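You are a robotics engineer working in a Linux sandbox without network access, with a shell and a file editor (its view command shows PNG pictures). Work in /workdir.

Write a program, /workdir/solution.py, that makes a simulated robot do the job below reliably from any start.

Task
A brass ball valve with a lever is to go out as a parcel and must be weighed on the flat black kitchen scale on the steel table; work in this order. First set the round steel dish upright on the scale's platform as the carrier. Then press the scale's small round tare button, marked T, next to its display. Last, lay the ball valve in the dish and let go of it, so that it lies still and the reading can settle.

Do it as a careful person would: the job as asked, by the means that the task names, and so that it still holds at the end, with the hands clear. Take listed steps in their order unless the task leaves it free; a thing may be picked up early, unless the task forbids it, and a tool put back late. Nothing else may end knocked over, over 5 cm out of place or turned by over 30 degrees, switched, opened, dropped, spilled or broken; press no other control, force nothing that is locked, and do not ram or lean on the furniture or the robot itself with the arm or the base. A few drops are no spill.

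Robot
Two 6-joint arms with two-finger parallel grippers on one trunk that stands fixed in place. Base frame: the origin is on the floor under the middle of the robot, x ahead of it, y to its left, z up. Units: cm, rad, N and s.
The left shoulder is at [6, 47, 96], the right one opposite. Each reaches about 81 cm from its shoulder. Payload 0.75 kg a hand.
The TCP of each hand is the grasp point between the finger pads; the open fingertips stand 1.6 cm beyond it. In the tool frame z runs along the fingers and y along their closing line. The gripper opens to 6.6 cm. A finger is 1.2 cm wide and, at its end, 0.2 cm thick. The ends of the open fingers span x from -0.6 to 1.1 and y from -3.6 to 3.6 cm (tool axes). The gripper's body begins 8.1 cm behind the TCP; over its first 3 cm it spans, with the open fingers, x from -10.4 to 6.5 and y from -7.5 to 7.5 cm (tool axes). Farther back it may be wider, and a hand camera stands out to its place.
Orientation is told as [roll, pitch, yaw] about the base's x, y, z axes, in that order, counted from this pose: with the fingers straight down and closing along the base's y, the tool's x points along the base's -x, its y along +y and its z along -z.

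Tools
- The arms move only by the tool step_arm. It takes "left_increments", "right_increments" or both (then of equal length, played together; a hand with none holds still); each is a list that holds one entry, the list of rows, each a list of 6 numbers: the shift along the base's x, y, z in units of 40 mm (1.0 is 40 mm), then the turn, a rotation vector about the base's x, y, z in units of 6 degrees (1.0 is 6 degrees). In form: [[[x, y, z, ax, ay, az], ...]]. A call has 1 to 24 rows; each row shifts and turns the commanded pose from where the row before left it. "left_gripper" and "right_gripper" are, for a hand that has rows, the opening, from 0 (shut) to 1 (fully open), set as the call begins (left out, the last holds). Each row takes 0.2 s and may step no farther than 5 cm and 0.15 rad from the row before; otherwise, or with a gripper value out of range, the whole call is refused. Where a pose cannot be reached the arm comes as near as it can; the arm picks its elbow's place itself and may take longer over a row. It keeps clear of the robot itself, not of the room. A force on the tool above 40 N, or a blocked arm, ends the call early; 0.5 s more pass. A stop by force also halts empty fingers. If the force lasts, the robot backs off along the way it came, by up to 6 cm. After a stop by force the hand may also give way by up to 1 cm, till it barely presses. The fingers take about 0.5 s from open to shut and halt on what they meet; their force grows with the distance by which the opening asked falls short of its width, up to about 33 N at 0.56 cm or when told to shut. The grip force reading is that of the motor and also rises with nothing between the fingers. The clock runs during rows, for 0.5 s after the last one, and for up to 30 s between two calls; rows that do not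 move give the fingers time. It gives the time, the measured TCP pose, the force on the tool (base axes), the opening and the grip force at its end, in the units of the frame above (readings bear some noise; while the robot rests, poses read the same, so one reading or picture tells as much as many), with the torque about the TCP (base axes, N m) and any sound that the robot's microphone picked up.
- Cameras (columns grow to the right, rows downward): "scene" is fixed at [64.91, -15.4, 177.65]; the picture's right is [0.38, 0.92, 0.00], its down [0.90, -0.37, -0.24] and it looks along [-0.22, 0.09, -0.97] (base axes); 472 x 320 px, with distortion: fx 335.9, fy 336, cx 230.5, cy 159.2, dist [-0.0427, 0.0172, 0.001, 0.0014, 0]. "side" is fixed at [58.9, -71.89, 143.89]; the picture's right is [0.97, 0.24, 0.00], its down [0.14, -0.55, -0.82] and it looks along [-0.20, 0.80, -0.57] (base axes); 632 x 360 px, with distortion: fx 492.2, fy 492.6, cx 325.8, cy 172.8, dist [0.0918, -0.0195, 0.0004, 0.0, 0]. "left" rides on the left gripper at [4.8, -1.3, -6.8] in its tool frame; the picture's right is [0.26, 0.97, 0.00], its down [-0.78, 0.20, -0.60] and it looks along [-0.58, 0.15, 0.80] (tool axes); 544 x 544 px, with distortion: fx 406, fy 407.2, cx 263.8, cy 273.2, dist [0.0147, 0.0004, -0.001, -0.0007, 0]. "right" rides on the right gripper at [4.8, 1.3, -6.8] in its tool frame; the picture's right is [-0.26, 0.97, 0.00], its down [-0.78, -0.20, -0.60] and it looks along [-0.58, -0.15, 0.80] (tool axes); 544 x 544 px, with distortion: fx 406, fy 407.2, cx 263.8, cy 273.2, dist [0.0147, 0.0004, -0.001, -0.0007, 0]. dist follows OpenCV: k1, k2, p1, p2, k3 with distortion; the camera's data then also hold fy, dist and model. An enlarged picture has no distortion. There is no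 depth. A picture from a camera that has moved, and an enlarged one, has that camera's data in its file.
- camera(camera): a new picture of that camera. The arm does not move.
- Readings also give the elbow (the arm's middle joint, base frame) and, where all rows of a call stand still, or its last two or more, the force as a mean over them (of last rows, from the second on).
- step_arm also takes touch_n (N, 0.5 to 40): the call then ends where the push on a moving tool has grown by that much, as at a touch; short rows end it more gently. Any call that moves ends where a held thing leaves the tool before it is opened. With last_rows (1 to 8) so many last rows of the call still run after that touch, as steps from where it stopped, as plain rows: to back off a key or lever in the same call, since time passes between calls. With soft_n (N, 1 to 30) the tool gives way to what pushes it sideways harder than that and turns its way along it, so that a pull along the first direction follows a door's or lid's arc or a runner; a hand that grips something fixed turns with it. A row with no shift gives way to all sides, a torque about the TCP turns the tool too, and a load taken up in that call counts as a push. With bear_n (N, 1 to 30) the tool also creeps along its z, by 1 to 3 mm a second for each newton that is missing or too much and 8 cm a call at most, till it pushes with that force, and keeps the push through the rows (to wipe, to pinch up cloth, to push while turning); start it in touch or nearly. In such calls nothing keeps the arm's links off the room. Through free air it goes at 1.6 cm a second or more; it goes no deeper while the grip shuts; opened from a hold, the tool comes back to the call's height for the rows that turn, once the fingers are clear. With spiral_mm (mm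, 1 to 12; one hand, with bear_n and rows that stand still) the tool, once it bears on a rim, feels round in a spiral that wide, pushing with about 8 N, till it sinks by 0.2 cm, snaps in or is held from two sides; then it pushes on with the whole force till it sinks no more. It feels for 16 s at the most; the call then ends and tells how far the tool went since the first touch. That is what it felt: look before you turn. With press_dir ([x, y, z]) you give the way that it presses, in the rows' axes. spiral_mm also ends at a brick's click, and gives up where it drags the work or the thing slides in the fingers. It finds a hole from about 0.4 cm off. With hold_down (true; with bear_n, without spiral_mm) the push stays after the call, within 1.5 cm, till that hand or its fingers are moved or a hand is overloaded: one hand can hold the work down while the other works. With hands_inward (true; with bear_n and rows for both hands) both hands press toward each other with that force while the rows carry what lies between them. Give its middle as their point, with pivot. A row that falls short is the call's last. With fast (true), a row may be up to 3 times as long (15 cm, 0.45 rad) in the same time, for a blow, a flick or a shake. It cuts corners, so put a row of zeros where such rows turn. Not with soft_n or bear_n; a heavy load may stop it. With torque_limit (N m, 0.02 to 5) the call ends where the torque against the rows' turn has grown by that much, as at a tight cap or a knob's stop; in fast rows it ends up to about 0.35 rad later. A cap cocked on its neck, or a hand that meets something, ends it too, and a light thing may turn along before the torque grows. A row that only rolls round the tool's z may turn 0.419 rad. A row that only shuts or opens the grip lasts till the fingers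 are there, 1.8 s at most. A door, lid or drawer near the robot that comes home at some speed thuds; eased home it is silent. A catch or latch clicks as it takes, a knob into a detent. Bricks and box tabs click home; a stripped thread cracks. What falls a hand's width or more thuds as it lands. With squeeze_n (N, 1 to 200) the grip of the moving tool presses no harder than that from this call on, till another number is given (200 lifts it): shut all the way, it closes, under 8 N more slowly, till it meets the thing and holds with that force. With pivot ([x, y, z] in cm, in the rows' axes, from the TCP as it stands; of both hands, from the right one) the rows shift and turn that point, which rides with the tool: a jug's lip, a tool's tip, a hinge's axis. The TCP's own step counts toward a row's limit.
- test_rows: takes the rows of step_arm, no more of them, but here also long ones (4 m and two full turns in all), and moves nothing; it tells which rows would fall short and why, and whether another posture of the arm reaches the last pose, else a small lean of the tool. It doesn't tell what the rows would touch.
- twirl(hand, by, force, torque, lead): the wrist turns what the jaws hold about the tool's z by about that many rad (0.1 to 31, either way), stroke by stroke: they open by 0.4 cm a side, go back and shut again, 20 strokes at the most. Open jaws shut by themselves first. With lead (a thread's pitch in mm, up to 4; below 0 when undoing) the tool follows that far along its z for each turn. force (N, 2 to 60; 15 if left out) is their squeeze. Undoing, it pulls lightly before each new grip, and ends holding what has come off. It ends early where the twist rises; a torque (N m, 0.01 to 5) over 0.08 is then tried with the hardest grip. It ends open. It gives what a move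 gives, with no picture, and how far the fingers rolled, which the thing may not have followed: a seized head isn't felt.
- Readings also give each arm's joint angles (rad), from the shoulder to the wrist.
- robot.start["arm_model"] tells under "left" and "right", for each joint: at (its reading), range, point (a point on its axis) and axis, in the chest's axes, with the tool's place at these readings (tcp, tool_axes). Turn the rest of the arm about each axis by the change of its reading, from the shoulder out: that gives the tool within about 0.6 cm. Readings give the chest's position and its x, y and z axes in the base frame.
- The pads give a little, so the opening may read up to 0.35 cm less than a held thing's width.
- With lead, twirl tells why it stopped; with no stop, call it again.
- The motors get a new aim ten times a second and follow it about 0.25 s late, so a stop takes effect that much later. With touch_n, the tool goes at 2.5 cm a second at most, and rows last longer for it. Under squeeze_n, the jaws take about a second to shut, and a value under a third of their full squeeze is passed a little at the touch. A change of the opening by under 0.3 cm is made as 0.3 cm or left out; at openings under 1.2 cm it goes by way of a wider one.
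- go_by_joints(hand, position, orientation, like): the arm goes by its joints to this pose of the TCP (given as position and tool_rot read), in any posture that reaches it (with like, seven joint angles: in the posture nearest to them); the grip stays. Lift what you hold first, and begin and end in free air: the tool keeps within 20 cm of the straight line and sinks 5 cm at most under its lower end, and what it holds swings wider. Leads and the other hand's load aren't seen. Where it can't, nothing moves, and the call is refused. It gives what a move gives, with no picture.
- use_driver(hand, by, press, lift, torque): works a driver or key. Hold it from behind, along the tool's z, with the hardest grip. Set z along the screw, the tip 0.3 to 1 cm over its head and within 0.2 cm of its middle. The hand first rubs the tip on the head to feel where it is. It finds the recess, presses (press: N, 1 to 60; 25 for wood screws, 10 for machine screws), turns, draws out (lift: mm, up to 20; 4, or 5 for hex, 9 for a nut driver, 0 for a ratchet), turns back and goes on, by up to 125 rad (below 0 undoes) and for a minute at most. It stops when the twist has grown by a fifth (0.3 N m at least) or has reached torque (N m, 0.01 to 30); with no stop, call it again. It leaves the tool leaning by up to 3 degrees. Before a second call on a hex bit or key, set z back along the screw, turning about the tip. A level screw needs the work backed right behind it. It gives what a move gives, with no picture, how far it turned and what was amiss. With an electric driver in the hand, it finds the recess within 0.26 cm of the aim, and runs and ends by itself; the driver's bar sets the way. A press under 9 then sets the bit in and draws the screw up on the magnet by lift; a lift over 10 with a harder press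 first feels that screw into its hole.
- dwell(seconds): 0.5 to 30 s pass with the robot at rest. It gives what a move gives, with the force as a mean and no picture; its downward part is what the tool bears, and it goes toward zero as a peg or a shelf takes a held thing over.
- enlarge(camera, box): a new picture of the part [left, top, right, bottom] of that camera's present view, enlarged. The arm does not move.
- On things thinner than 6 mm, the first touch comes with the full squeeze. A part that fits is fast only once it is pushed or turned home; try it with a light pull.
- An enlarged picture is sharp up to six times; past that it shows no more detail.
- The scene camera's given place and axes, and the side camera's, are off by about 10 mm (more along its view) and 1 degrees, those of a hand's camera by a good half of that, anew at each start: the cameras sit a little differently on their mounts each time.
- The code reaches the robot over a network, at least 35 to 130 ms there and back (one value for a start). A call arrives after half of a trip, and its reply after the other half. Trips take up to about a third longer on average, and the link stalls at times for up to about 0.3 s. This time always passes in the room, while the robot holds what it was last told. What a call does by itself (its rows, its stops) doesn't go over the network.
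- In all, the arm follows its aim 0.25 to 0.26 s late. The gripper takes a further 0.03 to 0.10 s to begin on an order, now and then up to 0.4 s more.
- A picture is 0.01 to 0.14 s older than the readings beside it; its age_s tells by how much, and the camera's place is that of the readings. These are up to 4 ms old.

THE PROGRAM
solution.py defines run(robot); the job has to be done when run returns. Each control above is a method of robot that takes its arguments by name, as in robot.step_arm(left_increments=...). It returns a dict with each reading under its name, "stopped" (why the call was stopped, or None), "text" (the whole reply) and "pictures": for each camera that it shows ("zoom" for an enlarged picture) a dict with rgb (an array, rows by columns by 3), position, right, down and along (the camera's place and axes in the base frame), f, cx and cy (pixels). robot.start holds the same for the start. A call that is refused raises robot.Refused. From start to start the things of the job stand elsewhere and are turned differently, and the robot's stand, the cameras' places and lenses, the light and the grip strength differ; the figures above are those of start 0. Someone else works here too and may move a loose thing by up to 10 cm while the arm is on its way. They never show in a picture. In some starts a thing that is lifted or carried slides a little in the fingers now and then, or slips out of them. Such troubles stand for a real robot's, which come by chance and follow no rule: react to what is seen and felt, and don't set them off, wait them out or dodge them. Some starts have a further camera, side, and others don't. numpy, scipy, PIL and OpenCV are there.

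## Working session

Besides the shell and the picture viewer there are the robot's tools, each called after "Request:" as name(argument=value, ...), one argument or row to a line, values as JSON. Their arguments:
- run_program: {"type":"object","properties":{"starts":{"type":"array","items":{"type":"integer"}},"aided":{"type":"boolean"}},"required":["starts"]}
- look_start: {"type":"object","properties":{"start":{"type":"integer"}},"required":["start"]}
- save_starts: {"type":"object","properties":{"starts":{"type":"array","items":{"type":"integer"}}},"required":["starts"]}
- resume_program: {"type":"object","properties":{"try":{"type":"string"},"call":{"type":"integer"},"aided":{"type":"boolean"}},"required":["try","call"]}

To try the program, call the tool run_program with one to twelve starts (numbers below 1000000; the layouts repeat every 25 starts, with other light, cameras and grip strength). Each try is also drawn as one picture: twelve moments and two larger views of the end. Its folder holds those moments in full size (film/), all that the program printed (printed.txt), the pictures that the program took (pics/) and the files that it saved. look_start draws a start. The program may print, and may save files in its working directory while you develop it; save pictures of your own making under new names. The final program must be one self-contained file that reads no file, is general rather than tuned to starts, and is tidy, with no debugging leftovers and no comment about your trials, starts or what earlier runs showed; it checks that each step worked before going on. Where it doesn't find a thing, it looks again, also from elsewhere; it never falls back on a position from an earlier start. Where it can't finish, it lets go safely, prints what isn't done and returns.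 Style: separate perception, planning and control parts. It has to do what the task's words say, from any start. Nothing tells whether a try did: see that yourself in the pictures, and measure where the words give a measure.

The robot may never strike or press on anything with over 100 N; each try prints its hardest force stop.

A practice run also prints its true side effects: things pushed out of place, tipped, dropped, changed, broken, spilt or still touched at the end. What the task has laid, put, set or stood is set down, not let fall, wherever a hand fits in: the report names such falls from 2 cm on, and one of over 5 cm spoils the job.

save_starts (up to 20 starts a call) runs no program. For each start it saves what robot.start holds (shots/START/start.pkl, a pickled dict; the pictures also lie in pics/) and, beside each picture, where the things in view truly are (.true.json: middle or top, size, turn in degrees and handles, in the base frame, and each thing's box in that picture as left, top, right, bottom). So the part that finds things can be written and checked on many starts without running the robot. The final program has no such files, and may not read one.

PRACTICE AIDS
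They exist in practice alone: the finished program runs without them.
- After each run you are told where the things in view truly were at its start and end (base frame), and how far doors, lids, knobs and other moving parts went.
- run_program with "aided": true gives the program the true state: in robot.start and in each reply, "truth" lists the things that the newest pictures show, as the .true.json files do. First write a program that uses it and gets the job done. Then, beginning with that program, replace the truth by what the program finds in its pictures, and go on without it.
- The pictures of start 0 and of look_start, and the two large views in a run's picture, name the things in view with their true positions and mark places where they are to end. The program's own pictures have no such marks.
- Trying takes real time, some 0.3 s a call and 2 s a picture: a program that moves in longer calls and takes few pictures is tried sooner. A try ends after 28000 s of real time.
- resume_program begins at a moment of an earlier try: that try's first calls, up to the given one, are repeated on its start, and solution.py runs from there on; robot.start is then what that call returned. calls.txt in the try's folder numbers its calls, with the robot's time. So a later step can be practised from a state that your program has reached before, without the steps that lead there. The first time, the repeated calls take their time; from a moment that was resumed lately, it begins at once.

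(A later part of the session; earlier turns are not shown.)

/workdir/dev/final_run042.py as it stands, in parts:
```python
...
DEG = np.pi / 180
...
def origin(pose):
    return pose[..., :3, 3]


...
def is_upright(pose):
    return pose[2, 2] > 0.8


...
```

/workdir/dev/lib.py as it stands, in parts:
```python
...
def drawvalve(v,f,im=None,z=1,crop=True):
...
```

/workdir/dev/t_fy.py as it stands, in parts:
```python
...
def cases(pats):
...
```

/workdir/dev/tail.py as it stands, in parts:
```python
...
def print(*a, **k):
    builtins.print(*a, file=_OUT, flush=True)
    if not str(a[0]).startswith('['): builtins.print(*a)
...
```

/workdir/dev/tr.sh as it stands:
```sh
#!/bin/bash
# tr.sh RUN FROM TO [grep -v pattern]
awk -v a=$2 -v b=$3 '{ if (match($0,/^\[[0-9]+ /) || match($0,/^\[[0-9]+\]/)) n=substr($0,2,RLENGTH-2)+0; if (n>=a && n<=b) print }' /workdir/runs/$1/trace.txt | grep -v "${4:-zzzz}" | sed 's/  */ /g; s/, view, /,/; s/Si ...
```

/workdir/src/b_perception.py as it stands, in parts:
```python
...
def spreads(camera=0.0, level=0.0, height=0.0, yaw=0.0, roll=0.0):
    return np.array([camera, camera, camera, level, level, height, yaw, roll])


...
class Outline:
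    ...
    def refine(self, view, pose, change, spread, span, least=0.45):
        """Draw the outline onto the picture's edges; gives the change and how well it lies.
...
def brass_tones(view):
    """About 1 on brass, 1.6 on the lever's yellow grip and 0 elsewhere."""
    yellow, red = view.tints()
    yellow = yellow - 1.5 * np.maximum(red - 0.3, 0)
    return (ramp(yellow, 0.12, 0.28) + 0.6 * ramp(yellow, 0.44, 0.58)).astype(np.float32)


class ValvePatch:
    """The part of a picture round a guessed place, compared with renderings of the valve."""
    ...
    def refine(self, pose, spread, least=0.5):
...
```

```bash
cd /workdir && for s in 200 448; do echo "=== $s"; grep "plan_handling(valve\|follow(valve\|Setback\|> spin\|!!" runs/048_start$s/trace.txt | sed 's/  */ /g; s/, view, /,/; s/Sighting//; s/cam \[0. 0. 0.\] //; s/ tilt 0//g' | cut -c1-200 | head -16; done; echo; W=180 dev/tr.sh 048_start223 118 215 "survey\|opening\|sight(scale\|move(\|follow" | head -50
```

```text
=== 200
 !! heard 81 click
[89 154s] plan_handling(valve (False, 0)) -> Transfer(right Grip(valve at [ 3.57 -0. 1.03] lean 49 askew 0 open 6.6) to [42.6 -4.73 86.87] yaw -60 final False cost 2.7) (2.5s)
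[93 164s] plan_handling(valve (False, 0, 'right')) -> Transfer(right Grip(valve at [ 3.57 -0. 1.03] lean 49 askew 0 open 6.6) to [42.6 -4.73 86.87] yaw -60 final False cost 2.7) (2.8s)
[95 169s] follow(valve, right) -> [-0.07 -0.22 0. ] yaw 0 (0.2s) [ 70.64 -18.17 86.65] yaw -171| true [70.8, -18.0, 87.2] yaw -175.0
[97 171s] follow(valve, right) -> [-0.17 -0.01 0. ] yaw 0 (0.1s) [ 70.48 -18.18 86.57] yaw -171| true [70.8, -18.0, 87.2] yaw -175.0
[99 174s] follow(valve, right) -> [ 0.52 -0.09 0. ] yaw 0 (0.1s) [ 71. -18.27 86.44] yaw -171| true [70.8, -18.0, 87.2] yaw -175.0
[121 211s] plan_handling(valve (False, 0)) -> Transfer(left Grip(valve at [-0.06 0. 0.65] lean 28 askew 0 open 6.6) to [54.17 11.59 89.97] yaw -40 final True cost 2.2) (1.4s)
[123 217s] plan_handling(valve (False, 0, 'left')) -> Transfer(left Grip(valve at [-0.06 0. 0.65] lean 28 askew 0 open 6.6) to [54.17 11.59 89.97] yaw -40 final True cost 2.1) (1.1s)
[125 221s] follow(valve, left) RAISED | true [36.5, -7.2, 87.2] yaw -44.0
Setback: the valve is not where it was seen
[127 225s] plan_handling(valve (False, 0)) -> Transfer(left Grip(valve at [-2.93 0. 0.65] lean 21 askew 0 open 6.6) to [55.02 11.28 89.97] yaw -20 final True cost 0.5) (1.1s)
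[129 231s] plan_handling(valve (False, 0, 'left')) -> Transfer(left Grip(valve at [-0.06 0. 0.65] lean 28 askew 0 open 6.6) to [54.17 11.59 89.97] yaw -20 final True cost 2.1) (1.0s)
[131 235s] follow(valve, left) -> [-0.21 -0.22 0. ] yaw 0 (0.2s) [36.07 -7.64 87.01] yaw -42| true [36.5, -7.2, 87.2] yaw -44.0
[133 237s] follow(valve, left) -> [-0.1 0.11 0. ] yaw 0 (0.1s) [35.97 -7.52 87.11] yaw -42| true [36.5, -7.2, 87.2] yaw -44.0
=== 448
 !! heard 82 click
[89 157s] plan_handling(valve (False, 0)) -> Transfer(right Grip(valve at [ 3.49 -0.06 0.92] lean 56 askew -10 open 6.6) to [46.62 2.03 86.59] yaw -75 final False cost 9.8) (3.8s)
[91 167s] plan_handling(valve (False, 0, 'right')) -> Transfer(right Grip(valve at [ 3.57 -0.07 0.84] lean 60 askew -10 open 6.6) to [46.62 2.03 86.59] yaw -75 final False cost 8.6) (5.0s)
[93 174s] follow(valve, right) -> [ 0.07 -0.82 0. ] yaw 0 (0.1s) [65.92 2.68 87.3 ] yaw -120| true [65.4, 3.3, 87.2] yaw -120.0
[95 177s] follow(valve, right) -> [-0.03 0.19 0. ] yaw 0 (0.1s) [65.89 2.87 87.34] yaw -120| true [65.4, 3.3, 87.2] yaw -120.0
[97 179s] follow(valve, right) RAISED | true [65.4, 3.3, 87.2] yaw -120.0
Setback: the valve is not where it was seen
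[100 186s] plan_handling(valve (False, 0)) -> Transfer(right Grip(valve at [ 3.49 -0.06 0.92] lean 56 askew -10 open 6.6) to [46.62 2.03 86.59] yaw -75 final False cost 9.2) (3.8s)
[102 196s] plan_handling(valve (False, 0, 'right')) -> Transfer(right Grip(valve at [ 3.57 -0.07 0.84] lean 60 askew -10 open 6.6) to [46.62 2.03 86.59] yaw -75 final False cost 8.9) (5.4s)
[104 204s] follow(valve, right) -> [ 0.07 -0.94 0. ] yaw 0 (0.1s) [65.76 2.73 87.31] yaw -118| true [65.4, 3.3, 87.2] yaw -120.0
[106 206s] follow(valve, right) -> [-0.26 -0.02 0. ] yaw 0 (0.1s) [65.51 2.71 87.32] yaw -118| true [65.4, 3.3, 87.2] yaw -120.0
[108 209s] follow(valve, right) -> [0. 0. 0.] yaw 0 (0.2s) [65.51 2.71 87.32] yaw -118| true [65.4, 3.3, 87.2] yaw -120.0
[126 239s] plan_handling(valve (False, 0)) -> Transfer(left Grip(valve at [-0.06 0. 0.65] lean 28 askew 0 open 6.6) to [58.96 17.23 89.7 ] yaw -50 final True cost 2.0) (0.9s)
[128 245s] plan_handling(valve (False, 0, 'left')) -> Transfer(left Grip(valve at [-0.06 0. 0.65] lean 28 askew 0 open 6.6) to [58.96 17.23 89.7 ] yaw -50 final True cost 2.0) (1.1s)
[130 249s] follow(valve, left) -> [-0.08 -0.22 0. ] yaw 0 (0.1s) [46.2 2.81 86.75] yaw -73| true [46.0, 2.2, 87.2] yaw -74.0
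[132 251s] follow(valve, left) -> [ 0.01 -0.02 0. ] yaw 0 (0.1s) [46.21 2.78 86.77] yaw -73| true [46.0, 2.2, 87.2] yaw -74.0

[123] > put(left, Grip(valve at [-0.06 0. 0.65] lean 28 askew 0 open 6.6), [59.17 17.68 89.68] yaw -50, True)
[ !! stopped at call 124 stopped in row 19 (left hand): the held thing left the tool; the commanded pose is now the stretch ['55.0', '43.1']
Setback: the left arm was held up: stopped in row 19 (left hand): the held thing left the tool; the commanded pose is now the measured one
[130] sight(dish,False, None) -> ([62.2 21.02 86.67] yaw 0 cam [-0. -0. 0.] score 0.90) | true [62.0, 20.8, 88.9] yaw 34.0
[130] sight(valve,False, None) -> ([53.47 14.34 88.41] yaw -34 score 0.93) | true [53.3, 14.1, 89.0] yaw -33.0
[130] > search(scale)
[133] > search(dish)
[135] sight(dish,True, [62.2 21.02 86.67]) -> ([61.55 21.2 86.98] yaw 0 cam [0.37 0.51 0.02] score 0.83) | true [62.0, 20.8, 88.9] yaw 34.0
[136] > search(valve)
[138] sight(valve,True, [53.47 14.34 88.41]) -> ([53.41 15.22 88.35] yaw -32 cam [1.21 0.02 1.14] score 0.97) | true [53.3, 14.1, 89.0] yaw -33.0
[139] plan_handling(valve (True, 0)) -> Transfer(left Grip(valve at [-3.09 0. 0.63] lean 35 askew 0 open 5.0) to [49.12 2.38 86.6 ] yaw -30 final False cost 2.3) (1.5s)
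[139] > inspect(left, valve)
[141] sight(valve,True, None) -> ([53.3 14.72 88.45] yaw -32 cam [0.79 0.14 0.72] score 0.96) | true [53.3, 14.1, 89.0] yaw -33.0
[141] plan_handling(valve (True, 0, 'left')) -> Transfer(left Grip(valve at [-3.01 0. 0.65] lean 28 askew 0 open 5.0) to [49.12 2.38 86.6 ] yaw -30 final False cost 1.9) (1.3s)
[141] > take(left, Grip(valve at [-3.01 0. 0.65] lean 28 askew 0 open 5.0))
[149] > put(left, Grip(valve at [-3.01 0. 0.65] lean 28 askew 0 open 5.0), [49.12 2.38 86.6 ] yaw -30, False)
[150] > set_down(left, Grip(valve at [-3.01 0. 0.65] lean 28 askew 0 open 5.0), [46.52 3.88 87.25] yaw 150 tilt 28)
[159] feel_down([46.52 3.88 85.75] yaw 150 tilt 28, 0.60) -> None [46.74 3.8 87.19] yaw 150 tilt 29 F [4.6, -5.3, 12.1] w 2.57
[165] sight(dish,False, None) -> ([62.2 21.02 86.67] yaw 0 score 0.89) | true [62.0, 20.8, 88.9] yaw 34.0
[165] sight(valve,False, None) -> ([49.32 1.69 86.6 ] yaw -32 score 0.93) | true [49.3, 1.3, 87.2] yaw -31.0
[165] > search(scale)
[168] > search(dish)
[170] sight(dish,True, [62.2 21.02 86.67]) -> ([61.55 21.16 86.96] yaw 0 cam [0.38 0.49 0.04] score 0.86) | true [62.0, 20.8, 88.9] yaw 34.0
[171] > search(valve)
[173] sight(valve,True, [49.32 1.69 86.6 ]) -> ([49.66 2.28 86.53] yaw -31 cam [ 0.35 -0.28 0.65] score 0.96) | true [49.3, 1.3, 87.2] yaw -31.0
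[174] plan_handling(dish (False, 0)) -> Transfer(left Grip(dish at [-4.7 5.2 3.35] lean 15 askew -0 open 4.2) to [59.12 18.04 86.77] yaw 0 final True cost 0.0) (0.3s)
[174] > inspect(left, dish)
[176] sight(dish,True, None) -> ([61.7 21.21 86.84] yaw 0 cam [ 0.41 0.59 -0.03] score 0.87) | true [62.0, 20.8, 88.9] yaw 34.0
[176] plan_handling(dish (False, 0, 'left')) -> Transfer(left Grip(dish at [-4.7 5.2 3.35] lean 15 askew -0 open 4.2) to [59.12 18.04 86.77] yaw 0 final True cost 0.0) (0.4s)
[176] > take(left, Grip(dish at [-4.7 5.2 3.35] lean 15 askew -0 open 4.2))
[184] > put(left, Grip(dish at [-4.7 5.2 3.35] lean 15 askew -0 open 4.2), [59.12 18.04 86.77] yaw 0, True)
[187] > set_down(left, Grip(dish at [-4.7 5.2 3.35] lean 15 askew -0 open 4.2), [54.42 23.23 90.12] yaw -135 tilt 19)
[195] feel_down([54.42 23.23 88.62] yaw -135 tilt 19, 0.60) -> None [54.63 23.35 91.06] yaw -135 tilt 20 F [5.9, -1.0, 13.1] w 0.38
[201] sight(dish,False, None) -> ([59.68 17.88 86.68] yaw 0 score 0.90) | true [59.5, 17.6, 88.9] yaw 32.0
[201] sight(valve,False, None) -> ([49.31 1.68 86.6 ] yaw -32 score 0.93) | true [49.3, 1.3, 87.2] yaw -31.0
[201] > tare()
 !! heard 210 click
[212] feel_down([48.9 12.88 87.63] yaw 141 tilt 10, 0.80) -> None [49. 12.77 88.55] yaw 141 tilt 10 F [7.1, -4.7, 17.6] w 0.00
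```

```bash
cd /workdir && W=180 dev/tr.sh 048_start207 118 256 "survey\|opening\|sight(scale\|sight(dish\|29. .*33. 110\|follow(dish" | head -110
```

```text
[123] feel_down([39.51 -5.3 85.97] yaw 150 tilt 49, 0.60) -> None [39.62 -5.19 87.76] yaw 150 tilt 50 F [0.6, 10.1, 9.0] w 2.56
[126] move(1..[36.3 -3.35 92.83] yaw 150 tilt 50, 1.00) -> None right err [ 0.27 -0.2 0.07] F [0.7, -4.4, -8.2] w 4.96
[129] sight(valve,False, None) -> ([42.46 -7.82 86.88] yaw -31 score 0.82) | true [42.5, -7.8, 87.2] yaw -31.0
[129] plan_handling(valve (False, 1)) -> Transfer(left Grip(valve at [-3.01 0. 0.65] lean 28 askew 0 open 6.6) to [54.6 8.34 89.99] yaw -10 final True cost 1.0) (1.3s)
[129] > inspect(left, valve)
[130] move(2..[37.79 -1.31 96.39] yaw 124 tilt 20, 3.00, inf) -> None left err [-0.02 -0.03 0.08] F [-13.4, 19.9, -6.0] w 6.57
[131] sight(valve,True, None) -> ([42.23 -7.5 86.77] yaw -30 cam [0.87 0.04 0.83] score 0.95) | true [42.5, -7.8, 87.2] yaw -31.0
[131] plan_handling(valve (False, 1, 'left')) -> Transfer(left Grip(valve at [-3.01 0. 0.65] lean 28 askew 0 open 6.6) to [54.6 8.34 89.99] yaw -10 final True cost 0.9) (1.4s)
[131] > take(left, Grip(valve at [-3.01 0. 0.65] lean 28 askew 0 open 6.6))
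[132] move(2..[37.58 -4.85 93.63] yaw 150 tilt 28, 3.00, inf) -> None left err [-0.04 0.12 -0.18] F [-10.4, 22.0, -2.9] w 6.57
[133] follow(valve, left) -> [-0.11 -0.17 0. ] yaw 0 [42.13 -7.66 86.65] yaw -30| true [42.5, -7.8, 87.2] yaw -31.0
[134] move(1..[38.59 -5.65 90.1 ] yaw 150 tilt 28, 0.80, inf) -> None left err [ 0.01 0.02 -0.06] F [-11.8, 21.4, -0.2] w 6.57
[135] follow(valve, left) -> [0.03 0.08 0. ] yaw 0 [42.15 -7.58 86.67] yaw -30| true [42.5, -7.8, 87.2] yaw -31.0
[136] move(1..[39.54 -6.09 87.32] yaw 150 tilt 28, 0.80, 0.45) -> None left err [-0.02 0.04 0.02] F [-11.0, 20.4, 1.0] w 6.57
[138] move(1..[39.54 -6.09 89.82] yaw 150 tilt 28, 0.70) -> None left err [0.07 0.07 0.12] F [0.3, -1.5, -12.1] w 2.56| true [42.6, -7.7, 89.8] yaw -30.0
[138] > put(left, Grip(valve at [-3.01 0. 0.65] lean 28 askew 0 open 6.6), [54.6 8.34 89.99] yaw -10, True)
[ !! stopped at call 139 stopped in row 11 (left hand): the held thing left the tool; the commanded pose is now the stretch ['55.7', '43.0']
[139] move(2..[51.63 8.86 95.29] yaw 170 tilt 28, 1.60, 0.70) RAISED 
Setback: the left arm was held up: stopped in row 11 (left hand): the held thing left the tool; the commanded pose is now the measured one
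[142] move(1..[ 42. 5. 103.82] yaw 160 tilt 28, 1.00) -> None left err [ 0.01 0.06 -1. ] F [-0.9, 1.8, -9.0] w 4.98
[145] sight(valve,False, None) -> ([45.63 2.12 88.69] yaw -63 score 0.78) | true [45.8, 2.4, 88.4] yaw -70.0 tilt 105
[145] plan_handling(valve (False, 1)) -> Spin(left [-4.55 0. -0.2 ] -> [-0.95 -3.95 -0.2 ] lean 25 cost 1.5) (5.1s)
[145] > inspect(left, valve)
[146] move(2..[40.68 7.29 98.86] yaw 131 tilt 15, 3.00, inf) -> None left err [ 0.06 0.16 -0.09] F [-13.0, 15.6, -4.5] w 6.57
[147] sight(valve,True, None) -> ([45.41 2.47 88.55] yaw -68 tilt 75 cam [ 0.63 -0.43 0.96] score 0.90) | true [45.8, 2.4, 88.4] yaw -70.0 tilt 105
[147] plan_handling(valve (False, 1, 'left')) -> Spin(left [-4.55 -0. -0.2 ] -> [-0.95 -3.95 -0.2 ] lean 25 cost 1.6) (3.1s)
[147] > spin(left, 7..[-1.18 -4.02 1.42] yaw -161 tilt 25)
[149] move(2..[41.43 10.21 96.3 ] yaw 132 tilt 25, 3.00, inf) -> None left err [ 0.01 -0.1 -0.03] F [13.7, -14.5, 1.2] w 0.00
[150] follow(valve, left) -> [ 0.03 -0.1 0. ] yaw 0 [45.44 2.37 88.67] yaw -68 tilt 75| true [45.8, 2.4, 88.4] yaw -70.0 tilt 105
[151] move(1..[42.23 9.24 92.94] yaw 132 tilt 25, 0.80, inf) -> None left err [ 0.05 0.1 -0.02] F [-0.5, -0.6, 6.4] w 0.00
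[152] follow(valve, left) -> [0.09 0.11 0. ] yaw 0 [45.53 2.48 88.66] yaw -68 tilt 75| true [45.8, 2.4, 88.4] yaw -70.0 tilt 105
[153] move(1..[42.95 8.64 90.08] yaw 132 tilt 25, 0.80, 0.45) -> None left err [-0.04 -0.01 0.02] F [-11.3, 11.4, 1.8] w 0.00
[154] move(6..[41.36 2.06 90.08] yaw 132 tilt 25, 0.45) -> None left err [-0.18 -0.06 -0.11] F [-13.2, 16.9, -1.5] w 0.00
[155] move(2..[39.96 3.65 96.41] yaw 132 tilt 25, 1.00) -> None left err [ 0.12 -0.04 -0.07] F [-1.1, 1.6, -8.8] w 0.00
[158] sight(valve,False, None) -> None | true [46.1, 1.0, 88.4] yaw -15.0 tilt 100
[159] sight(valve,False, None) -> ([46.04 0.22 88.7 ] yaw -17 tilt 86 score 0.89) | true [46.1, 1.0, 88.4] yaw -15.0 tilt 100
[159] plan_handling(valve (False, 2)) -> Transfer(left Grip(valve at [-2.71 0. 0.65] lean 28 askew 0 open 6.6) to [54.6 8.35 89.98] yaw -10 final True cost 0.6) (1.2s)
[159] > inspect(left, valve)
[160] move(2..[41.17 5.47 98.87] yaw 131 tilt 15, 3.00, inf) -> None left err [0.06 0. 0.08] F [-7.5, 8.9, -1.9] w 6.57
[161] sight(valve,True, None) -> ([46.1 0.67 88.35] yaw -12 tilt 79 cam [ 0.42 -0.56 0.72] score 0.91) | true [46.1, 1.0, 88.4] yaw -15.0 tilt 100
[161] plan_handling(valve (False, 2, 'left')) -> Transfer(left Grip(valve at [-2.71 0. 0.65] lean 28 askew 0 open 6.6) to [54.6 8.35 89.98] yaw -10 final True cost 0.7) (0.7s)
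[161] > take(left, Grip(valve at [-2.71 0. 0.65] lean 28 askew 0 open 6.6))
[162] move(2..[41.15 1.74 95.21] yaw 168 tilt 28, 3.00, inf) -> None left err [-0.02 0.01 -0.07] F [-11.7, 21.1, -4.1] w 6.57
[163] follow(valve, left) -> [-0.25 0.07 0. ] yaw 0 [45.85 0.74 88.19] yaw -12 tilt 81| true [46.1, 1.0, 88.4] yaw -15.0 tilt 100
[164] move(1..[42.16 1.54 91.63] yaw 168 tilt 28, 0.80, inf) -> None left err [-0.06 -0.04 0.04] F [0.6, -2.4, 6.2] w 6.57
[165] follow(valve, left) -> [-0.05 0.12 0. ] yaw 0 [45.79 0.85 88.31] yaw -12 tilt 83| true [46.1, 1.0, 88.4] yaw -15.0 tilt 100
[166] move(1..[43.14 1.43 88.95] yaw 168 tilt 28, 0.80, 0.45) -> None left err [-0.02 0.06 -0. ] F [0.2, -0.7, 4.4] w 6.57
 !! heard 167 click
[168] move(1..[43.14 1.43 93.95] yaw 168 tilt 28, 0.70) -> None left err [-0.04 0.03 -0.14] F [-1.2, 0.2, -13.5] w 2.56| true [46.0, 1.3, 92.1] yaw -13.0 tilt 116
[168] > put(left, Grip(valve at [-2.71 0. 0.65] lean 28 askew 0 open 6.6), [54.6 8.35 89.98] yaw -10, True)
[ !! stopped at call 169 stopped in row 13 (left hand): the held thing left the tool; the commanded pose is now the stretch ['53.9', '43.0']
[169] move(2..[51.93 8.82 97.78] yaw 170 tilt 28, 1.60, 0.70) RAISED 
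Setback: the left arm was held up: stopped in row 13 (left hand): the held thing left the tool; the commanded pose is now the measured one
[172] move(1..[ 32.01 4.52 102.35] yaw 124 tilt 29, 1.00) -> None left err [ 0.05 0.09 -0.87] F [-0.3, 0.8, -10.6] w 4.94
[175] sight(valve,False, None) -> None | true [38.0, 1.3, 89.2] yaw -63.0 tilt 90
[176] sight(valve,False, None) -> ([37.27 1.55 86.89] yaw 119 score 0.69) | true [38.0, 1.3, 89.2] yaw -63.0 tilt 90
[176] > tare()
[177] move(2..[39.9 9.34 97.47] yaw 132 tilt 5, 3.00, inf) -> None left err [ 0.04 0.05 -0.05] F [-15.4, 15.5, -5.9] w 6.59
[180] move(2..[43.26 3.19 92.71] yaw 130 tilt 15, 3.00, inf) -> None left err [ 0.03 -0.02 -0.07] F [-14.5, 17.6, -2.0] w 0.00
[181] follow(scale, left, 2..[53.66 8.66 86.98] yaw 0) -> [-0.01 0.16 0. ] yaw 0 [51.79 8.94 86.8 ] yaw 1| true [52.0, 8.9, 85.9] yaw -90.0
[182] move(1..[43.25 3.35 89.91] yaw 130 tilt 15, 0.70) -> None left err [0.04 0.02 0.09] F [1.8, -4.7, 6.5] w 0.00
 !! heard 186 click
[188] feel_down([43.25 3.35 87.71] yaw 130 tilt 15, 0.80) -> None [43.42 3.23 88.76] yaw 131 tilt 16 F [6.8, -6.6, 17.0] w 0.00
[189] move(1..[43.25 3.35 92.71] yaw 130 tilt 15, 1.00) -> None left err [-0.06 0.06 -0.01] F [-1.7, 3.1, -9.7] w 0.00
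[192] display_is_zero() -> True 
[193] sight(valve,False, None) -> None | true [38.0, 1.3, 89.2] yaw -63.0 tilt 90
[194] sight(valve,False, None) -> ([37.26 1.49 86.9 ] yaw 120 score 0.70) | true [38.0, 1.3, 89.2] yaw -63.0 tilt 90
[194] plan_handling(valve (False, 2)) -> Transfer(left Grip(valve at [ 3.09 -0.02 0.63] lean 35 askew -10 open 6.6) to [54.11 7.87 89.98] yaw 120 final True cost 3.6) (1.2s)
[194] > inspect(left, valve)
[195] move(2..[34.03 5.68 98.16] yaw 124 tilt 5, 3.00, inf) -> None left err [0.03 0.19 0.02] F [-12.3, 18.6, -6.1] w 6.59
[196] sight(valve,True, None) -> ([41.41 -3.75 86.92] yaw 109 cam [ 2.19 -0.33 3.19] score 0.74) | true [38.0, 1.3, 89.2] yaw -63.0 tilt 90
[196] plan_handling(valve (False, 2, 'left')) -> Transfer(left Grip(valve at [3.16 0. 1.13] lean 42 askew -10 open 6.6) to [53.97 7.81 89.98] yaw 110 final True cost 3.3) (1.0s)
[196] > take(left, Grip(valve at [3.16 0. 1.13] lean 42 askew -10 open 6.6))
[197] move(2..[39.82 2.52 93.57] yaw 99 tilt 42, 3.00, inf) -> None left err [-0.07 -0.01 -0.02] F [2.9, -3.3, 6.0] w 6.59
[198] follow(valve, left) RAISED | true [38.0, 1.3, 89.2] yaw -63.0 tilt 90
Setback: the valve is not where it was seen
[200] sight(valve,False, None) -> None | true [38.0, 1.3, 89.2] yaw -63.0 tilt 90
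[201] sight(valve,False, None) -> ([37.24 1.53 86.89] yaw 120 score 0.69) | true [38.0, 1.3, 89.2] yaw -63.0 tilt 90
[201] plan_handling(valve (False, 2)) -> Transfer(left Grip(valve at [ 3.09 -0.02 0.63] lean 35 askew -10 open 6.6) to [54.11 7.87 89.98] yaw 120 final True cost 3.6) (0.9s)
[201] > inspect(left, valve)
[202] move(2..[34.02 5.71 98.15] yaw 124 tilt 5, 3.00, inf) -> None left err [0.05 0.06 0.05] F [-12.2, 17.6, -5.4] w 6.59
[203] sight(valve,True, None) -> ([42.34 -3.66 87. ] yaw 127 cam [ 0.84 -0.27 2.8 ] score 0.74) | true [38.0, 1.3, 89.2] yaw -63.0 tilt 90
[203] plan_handling(valve (False, 2, 'left')) -> Transfer(left Grip(valve at [2.87 0. 1.13] lean 42 askew -20 open 6.6) to [53.97 7.8 89.98] yaw 110 final True cost 4.3) (0.8s)
[203] > take(left, Grip(valve at [2.87 0. 1.13] lean 42 askew -20 open 6.6))
[204] move(2..[39.59 1.82 93.64] yaw 107 tilt 42, 3.00, inf) -> None left err [-0.02 0.09 -0.05] F [3.9, -3.6, 6.1] w 6.59
[205] follow(valve, left) -> [0. 0. 0.] yaw 0 [42.34 -3.66 87. ] yaw 127| true [38.0, 1.3, 89.2] yaw -63.0 tilt 90
[206] move(1..[40.14 0.06 90.61] yaw 107 tilt 42, 0.80, inf) -> None left err [-0.13 -0.47 1.42] F [-9.8, 8.5, 9.9] w 6.59
[207] follow(valve, left) -> [0. 0. 0.] yaw 0 [42.34 -3.66 87. ] yaw 127| true [38.0, 0.5, 89.5] yaw 89.0 tilt 79
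[208] move(1..[40.59 -1.37 88.13] yaw 107 tilt 42, 0.80, 0.45) -> None left err [ 0.1 0.14 -0.22] F [-10.3, 12.0, 7.2] w 6.59
[209] follow(valve, left) -> [0. 0. 0.] yaw 0 [42.34 -3.66 87. ] yaw 127| true [40.7, -3.2, 86.8] yaw 106.0 tilt 73
[210] move(1..[40.59 -1.37 88.13] yaw 107 tilt 42, 0.80, 0.30) -> None left err [ 0.05 0.01 -0.15] F [0.2, -1.1, -5.4] w 6.59
Setback: the fingers did not shut on the valve as they should
[214] move(1..[39.6 1.86 93.5 ] yaw 107 tilt 42, 1.00) -> None left err [-0.06 0.19 -0.79] F [11.9, -13.8, -5.0] w 6.59
[216] sight(valve,False, None) -> ([39.74 -3.71 86.89] yaw 111 tilt 73 score 0.62) | true [40.6, -3.1, 86.8] yaw 112.0 tilt 74
[216] plan_handling(valve (False, 2)) -> Transfer(left Grip(valve at [-2.51 -0. 0.63] lean 35 askew 0 open 6.6) to [53.66 8.73 89.98] yaw 130 final True cost 0.6) (0.5s)
[216] > inspect(left, valve)
[217] move(2..[35.54 2.08 97.06] yaw 124 tilt 15, 3.00, inf) -> None left err [-0.05 0.09 -0.06] F [-11.1, 16.2, -3.8] w 6.59
[218] sight(valve,True, None) -> ([40.25 -2.77 86.73] yaw -64 tilt 80 cam [ 1.21 -0.49 1.86] score 0.76) | true [40.6, -3.1, 86.8] yaw 112.0 tilt 74
[218] plan_handling(valve (False, 2, 'left')) -> Transfer(left Grip(valve at [-2.63 0. 0.65] lean 21 askew 0 open 5.0) to [53.66 8.73 89.98] yaw -50 final True cost 5.0) (0.5s)
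[218] > take(left, Grip(valve at [-2.63 0. 0.65] lean 21 askew 0 open 5.0))
[220] move(2..[38.34 1.22 93.85] yaw 116 tilt 21, 3.00, inf) -> None left err [0.05 0.01 0.01] F [0.8, 0.2, 5.0] w 5.00
[221] follow(valve, left) -> [ 0.03 -0.36 0. ] yaw 0 [40.28 -3.13 86.74] yaw -64 tilt 75| true [40.6, -3.1, 86.8] yaw 112.0 tilt 74
[222] move(1..[38.8 -0.03 90.3 ] yaw 116 tilt 21, 0.80, inf) -> None left err [-0.03 0.02 0.06] F [-11.8, 14.1, -0.5] w 5.00
[223] follow(valve, left) -> [-0.01 0.09 0. ] yaw 0 [40.27 -3.04 86.85] yaw -64 tilt 71| true [40.6, -3.1, 86.8] yaw 112.0 tilt 74
[224] move(1..[39.13 -0.67 87.5 ] yaw 116 tilt 21, 0.80, 0.45) -> None left err [-0.12 -0.21 0.38] F [-10.4, 13.1, 3.5] w 4.98
[226] move(1..[39.13 -0.67 92.5 ] yaw 116 tilt 21, 0.70) -> None left err [ 0.01 0.27 -0.25] F [-1.2, 0.5, -11.8] w 2.60| true [40.9, -2.7, 91.4] yaw 115.0 tilt 65
[226] > put(left, Grip(valve at [-2.63 0. 0.65] lean 21 askew 0 open 5.0), [53.66 8.73 89.98] yaw -50, True)
[227] move(2..[51.97 10.75 97.78] yaw 130 tilt 21, 1.60, 0.70) -> None left err [-0.08 -0.04 0.07] F [-22.1, 15.7, -10.1] w 2.60| true [54.1, 8.8, 97.0] yaw 130.0 tilt 65
[228] > set_down(left, Grip(valve at [-2.63 0. 0.65] lean 21 askew 0 open 5.0), [51.83 11.03 90.63] yaw 130 tilt 21)
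[247] feel_down([51.83 11.03 89.13] yaw 130 tilt 21, 0.60) -> None [51.95 10.92 90.97] yaw 130 tilt 22 F [7.2, -4.7, 9.6] w 2.60
```

```bash
cd /workdir && cat > dev/t_fy4.py <<'EOF'
exec(open('/workdir/dev/t_fy.py').read().split("if __name__")[0])
ims=[];rows=[]
for r,n,v,w,T,P in cases(sys.argv[1:]):
    last=w.valve; tones=brass_tones(v)
    f=ValvePatch(v,tones,origin(last)).refine(last,spreads(.3*DEG,.8,.4,0,0 if is_upright(last) else 10*DEG),.1)
    if 0.5<f.score<0.83 and is_upright(last) and np.linalg.norm(origin(P)-origin(last))<5:
        print(r,n,'%.2f'%f.score,origin(f.pose)-origin(last))
        ims.append(np.vstack([cv2.resize(i,(300,300)) for i in (drawvalve(v,f,crop=False),np.dstack([(tones*150).astype(np.uint8)]*3))]))
cv2.imwrite('/workdir/v/p.png',np.hstack(ims[:5]))
EOF
python dev/t_fy4.py '048_start448' '048_start223' '048_start200' '048_start218' '047*' '046_start[27]*'
```

```text
048_start448 97 0.72 [0.56 0.73 0.29]
048_start448 108 0.75 [0.6  0.66 0.22]
048_start223 96 0.78 [0.18 0.39 0.06]
048_start200 99 0.83 [ 0.52 -0.09 -0.13]
048_start218 70 0.80 [ 0.49  0.13 -0.07]
```

View /workdir/v/p.png

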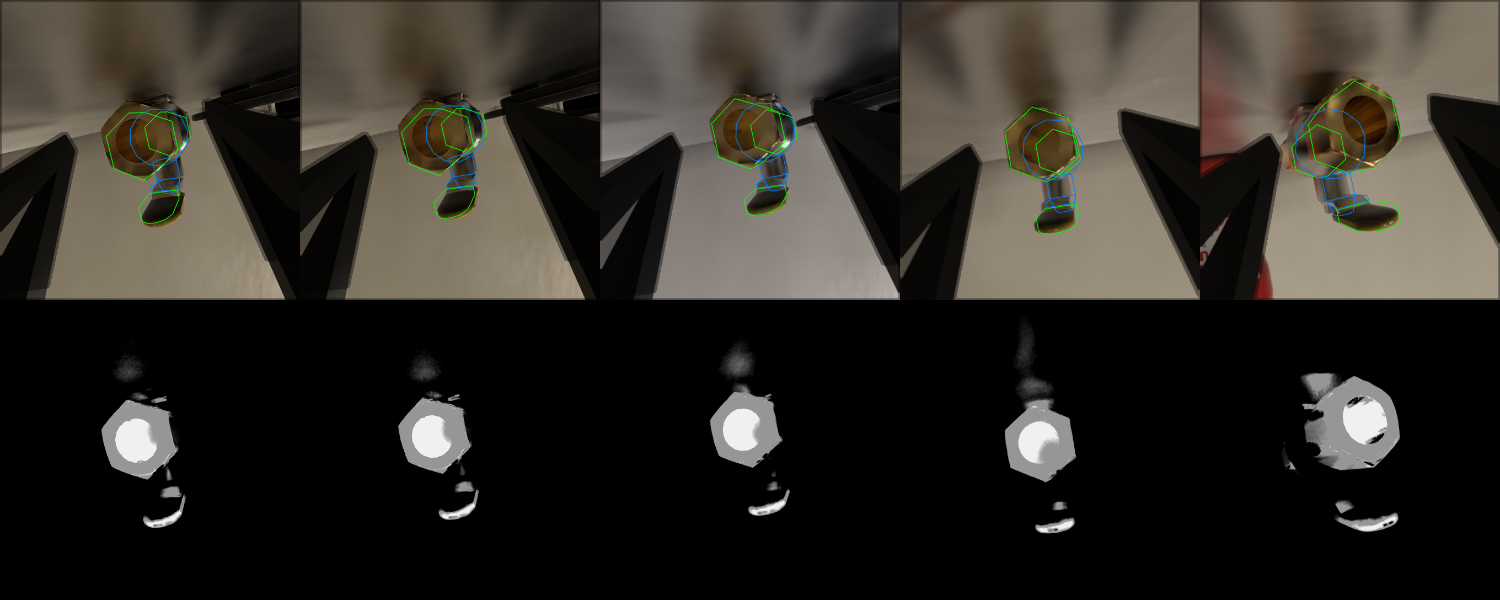

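```bash
cd /workdir; wc -l src/*.py; cat src/a_common.py; grep -n "VALVE_PARTS" src/*.py
```

```text
  146 src/a_common.py
  627 src/b_perception.py
  586 src/c_planning.py
  163 src/d_control.py
  315 src/e_job.py
 1837 total
"""Weigh the ball valve: dish on the scale, tare, valve in the dish.

The parts are perception (models fitted to pictures), planning (grips, places and routes within
reach and clear of things), control (moves that allow for the soft joints) and the job itself.
Lengths are in cm, angles in rad, and poses are 4 x 4 matrices in the base frame.
"""
import contextlib
import copy
import functools
import itertools
from dataclasses import dataclass, replace

import cv2
import numpy as np
from scipy.spatial.transform import Rotation

DEG = np.pi / 180
HANDS = ("left", "right")

# Sizes of the things. The scale's x runs from its display to its far end, and its pose lies on
# its top. The dish's pose lies under its floor. The valve's pose lies on its bore, x toward the
# lever's grip and z along the stem.
TABLE_HEIGHT = 85.0
SCALE_HALF = (11.0, 8.5)
SCALE_HEIGHT, SCALE_CORNER = 1.8, 2.0
PAN = (1.8, 0.0, 0.0)
DISPLAY = (-8.6, 0.0, 0.0)
DISPLAY_HALF = (1.2, 3.0)
BUTTON = (-8.6, -5.5, 0.3)
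DISH_FOOT, DISH_RIM, DISH_HEIGHT = 4.1, 7.4, 4.1
DISH_FLOOR, DISH_FLOOR_HEIGHT = 6.3, 1.25
DISH_DEPTH = DISH_HEIGHT - DISH_FLOOR_HEIGHT
VALVE_HALF, VALVE_RADIUS, VALVE_FLAT, VALVE_BORE_HEIGHT = 4.25, 1.7, 1.32, 1.75
VALVE_DRAG_RADIUS = 2.1  # how far from its middle the table's friction acts on it
BOTTLE_HALF, BOTTLE_HEIGHT = (3.9, 2.5), 22.5
FULL_OPENING, NARROW_OPENING = 6.6, 5.0
STRAY = 17.0  # how far from its last place a thing is sought that has been moved or has fallen


class Setback(Exception):
    """A step did not work; the job looks again and tries anew."""


# ======================================================================================= Geometry

def shift(x, y, z):
    """Translations; the arguments broadcast."""
    offset = np.stack(np.broadcast_arrays(x, y, z), -1)
    pose = np.tile(np.eye(4), offset.shape[:-1] + (1, 1))
    pose[..., :3, 3] = offset
    return pose


def turn(axis, angle):
    """Rotations about the axis "x", "y" or "z"."""
    i, j = {"x": (1, 2), "y": (2, 0), "z": (0, 1)}[axis]
    pose = np.tile(np.eye(4), np.shape(angle) + (1, 1))
    pose[..., i, i] = pose[..., j, j] = np.cos(angle)
    pose[..., j, i] = np.sin(angle)
    pose[..., i, j] = -np.sin(angle)
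    return pose


def twisted(pose, rotvec, pivot=None):
    """The pose turned by a rotation vector about a pivot (its own origin if none is given)."""
    rotvec = np.asarray(rotvec, float)
    matrix = Rotation.from_rotvec(rotvec.reshape(-1, 3)).as_matrix()
    matrix = matrix.reshape(rotvec.shape[:-1] + (3, 3))
    axes = matrix @ pose[..., :3, :3]
    result = np.broadcast_to(pose, axes.shape[:-2] + (4, 4)).copy()
    result[..., :3, :3] = axes
    if pivot is not None:
        result[..., :3, 3] = pivot + matrix @ (origin(pose) - pivot)
    return result


def inverse(pose):
    result = np.array(pose)
    result[..., :3, :3] = np.swapaxes(pose[..., :3, :3], -1, -2)
    result[..., :3, 3] = -np.einsum("...ji,...j->...i", pose[..., :3, :3], origin(pose))
    return result


def apply(pose, points):
    """Points given in a pose's frame, expressed in the frame that the pose is given in."""
    points = np.asarray(points, float)
    offset = origin(pose) if points.ndim == 1 else origin(pose)[..., None, :]
    return points @ np.swapaxes(pose[..., :3, :3], -1, -2) + offset


def origin(pose):
    return pose[..., :3, 3]


def heading(pose):
    return np.arctan2(pose[..., 1, 0], pose[..., 0, 0])


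def rotation_between(first, second):
    """The rotation vectors that take the first axes to the second."""
    matrix = second[..., :3, :3] @ np.swapaxes(first[..., :3, :3], -1, -2)
    vectors = Rotation.from_matrix(matrix.reshape(-1, 3, 3)).as_rotvec()
    return vectors.reshape(matrix.shape[:-1])


def angle_between(first, second):
    return np.linalg.norm(rotation_between(first, second), axis=-1)


def blend(first, second, share):
    """Poses on the straight way from the first to the second."""
    share = np.asarray(share, float)[..., None]
    result = twisted(first, share * rotation_between(first, second))
    result[..., :3, 3] += share * (origin(second) - origin(first))
    return result


def distance(first, second):
    """The level distance between two poses."""
    return np.linalg.norm((origin(first) - origin(second))[..., :2], axis=-1)


def level_frame(pose):
    return shift(*origin(pose)) @ turn("z", heading(pose))


def is_upright(pose):
    return pose[2, 2] > 0.8


def grid(*values):
    """Every combination of the values, one flat array for each."""
    return [axis.ravel() for axis in np.meshgrid(*values, indexing="ij")]


def leaning(direction, lean, roll=0.0):
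    """Tool axes with the fingers down, leaning toward a direction and rolled about themselves."""
    return turn("z", direction) @ turn("y", -np.asarray(lean)) @ turn("z", roll) @ turn("y", np.pi)


def finger_corners(opening, depths):
    """Corners of both fingers' sections at these depths behind their tips (tool frame)."""
    side, depth, front, outer = grid((-1, 1), depths, (0, 1), (0, 1))
    x = np.where(front, 0.968 + 0.207 * depth, -0.023 - 0.346 * depth)
    y = opening / 2 + np.where(outer, 0.203 + 0.417 * depth, 0.093 * depth)
    return np.stack([x, side * y, 1.567 - depth], -1).reshape(2, len(depths), 2, 2, 3)
src/b_perception.py:271:VALVE_PARTS = (
src/b_perception.py:308:        parts = [(apply(relative, points), tone) for points, tone in VALVE_PARTS]
src/b_perception.py:504:        points = 1.15 * np.concatenate([part for part, _ in VALVE_PARTS])
```

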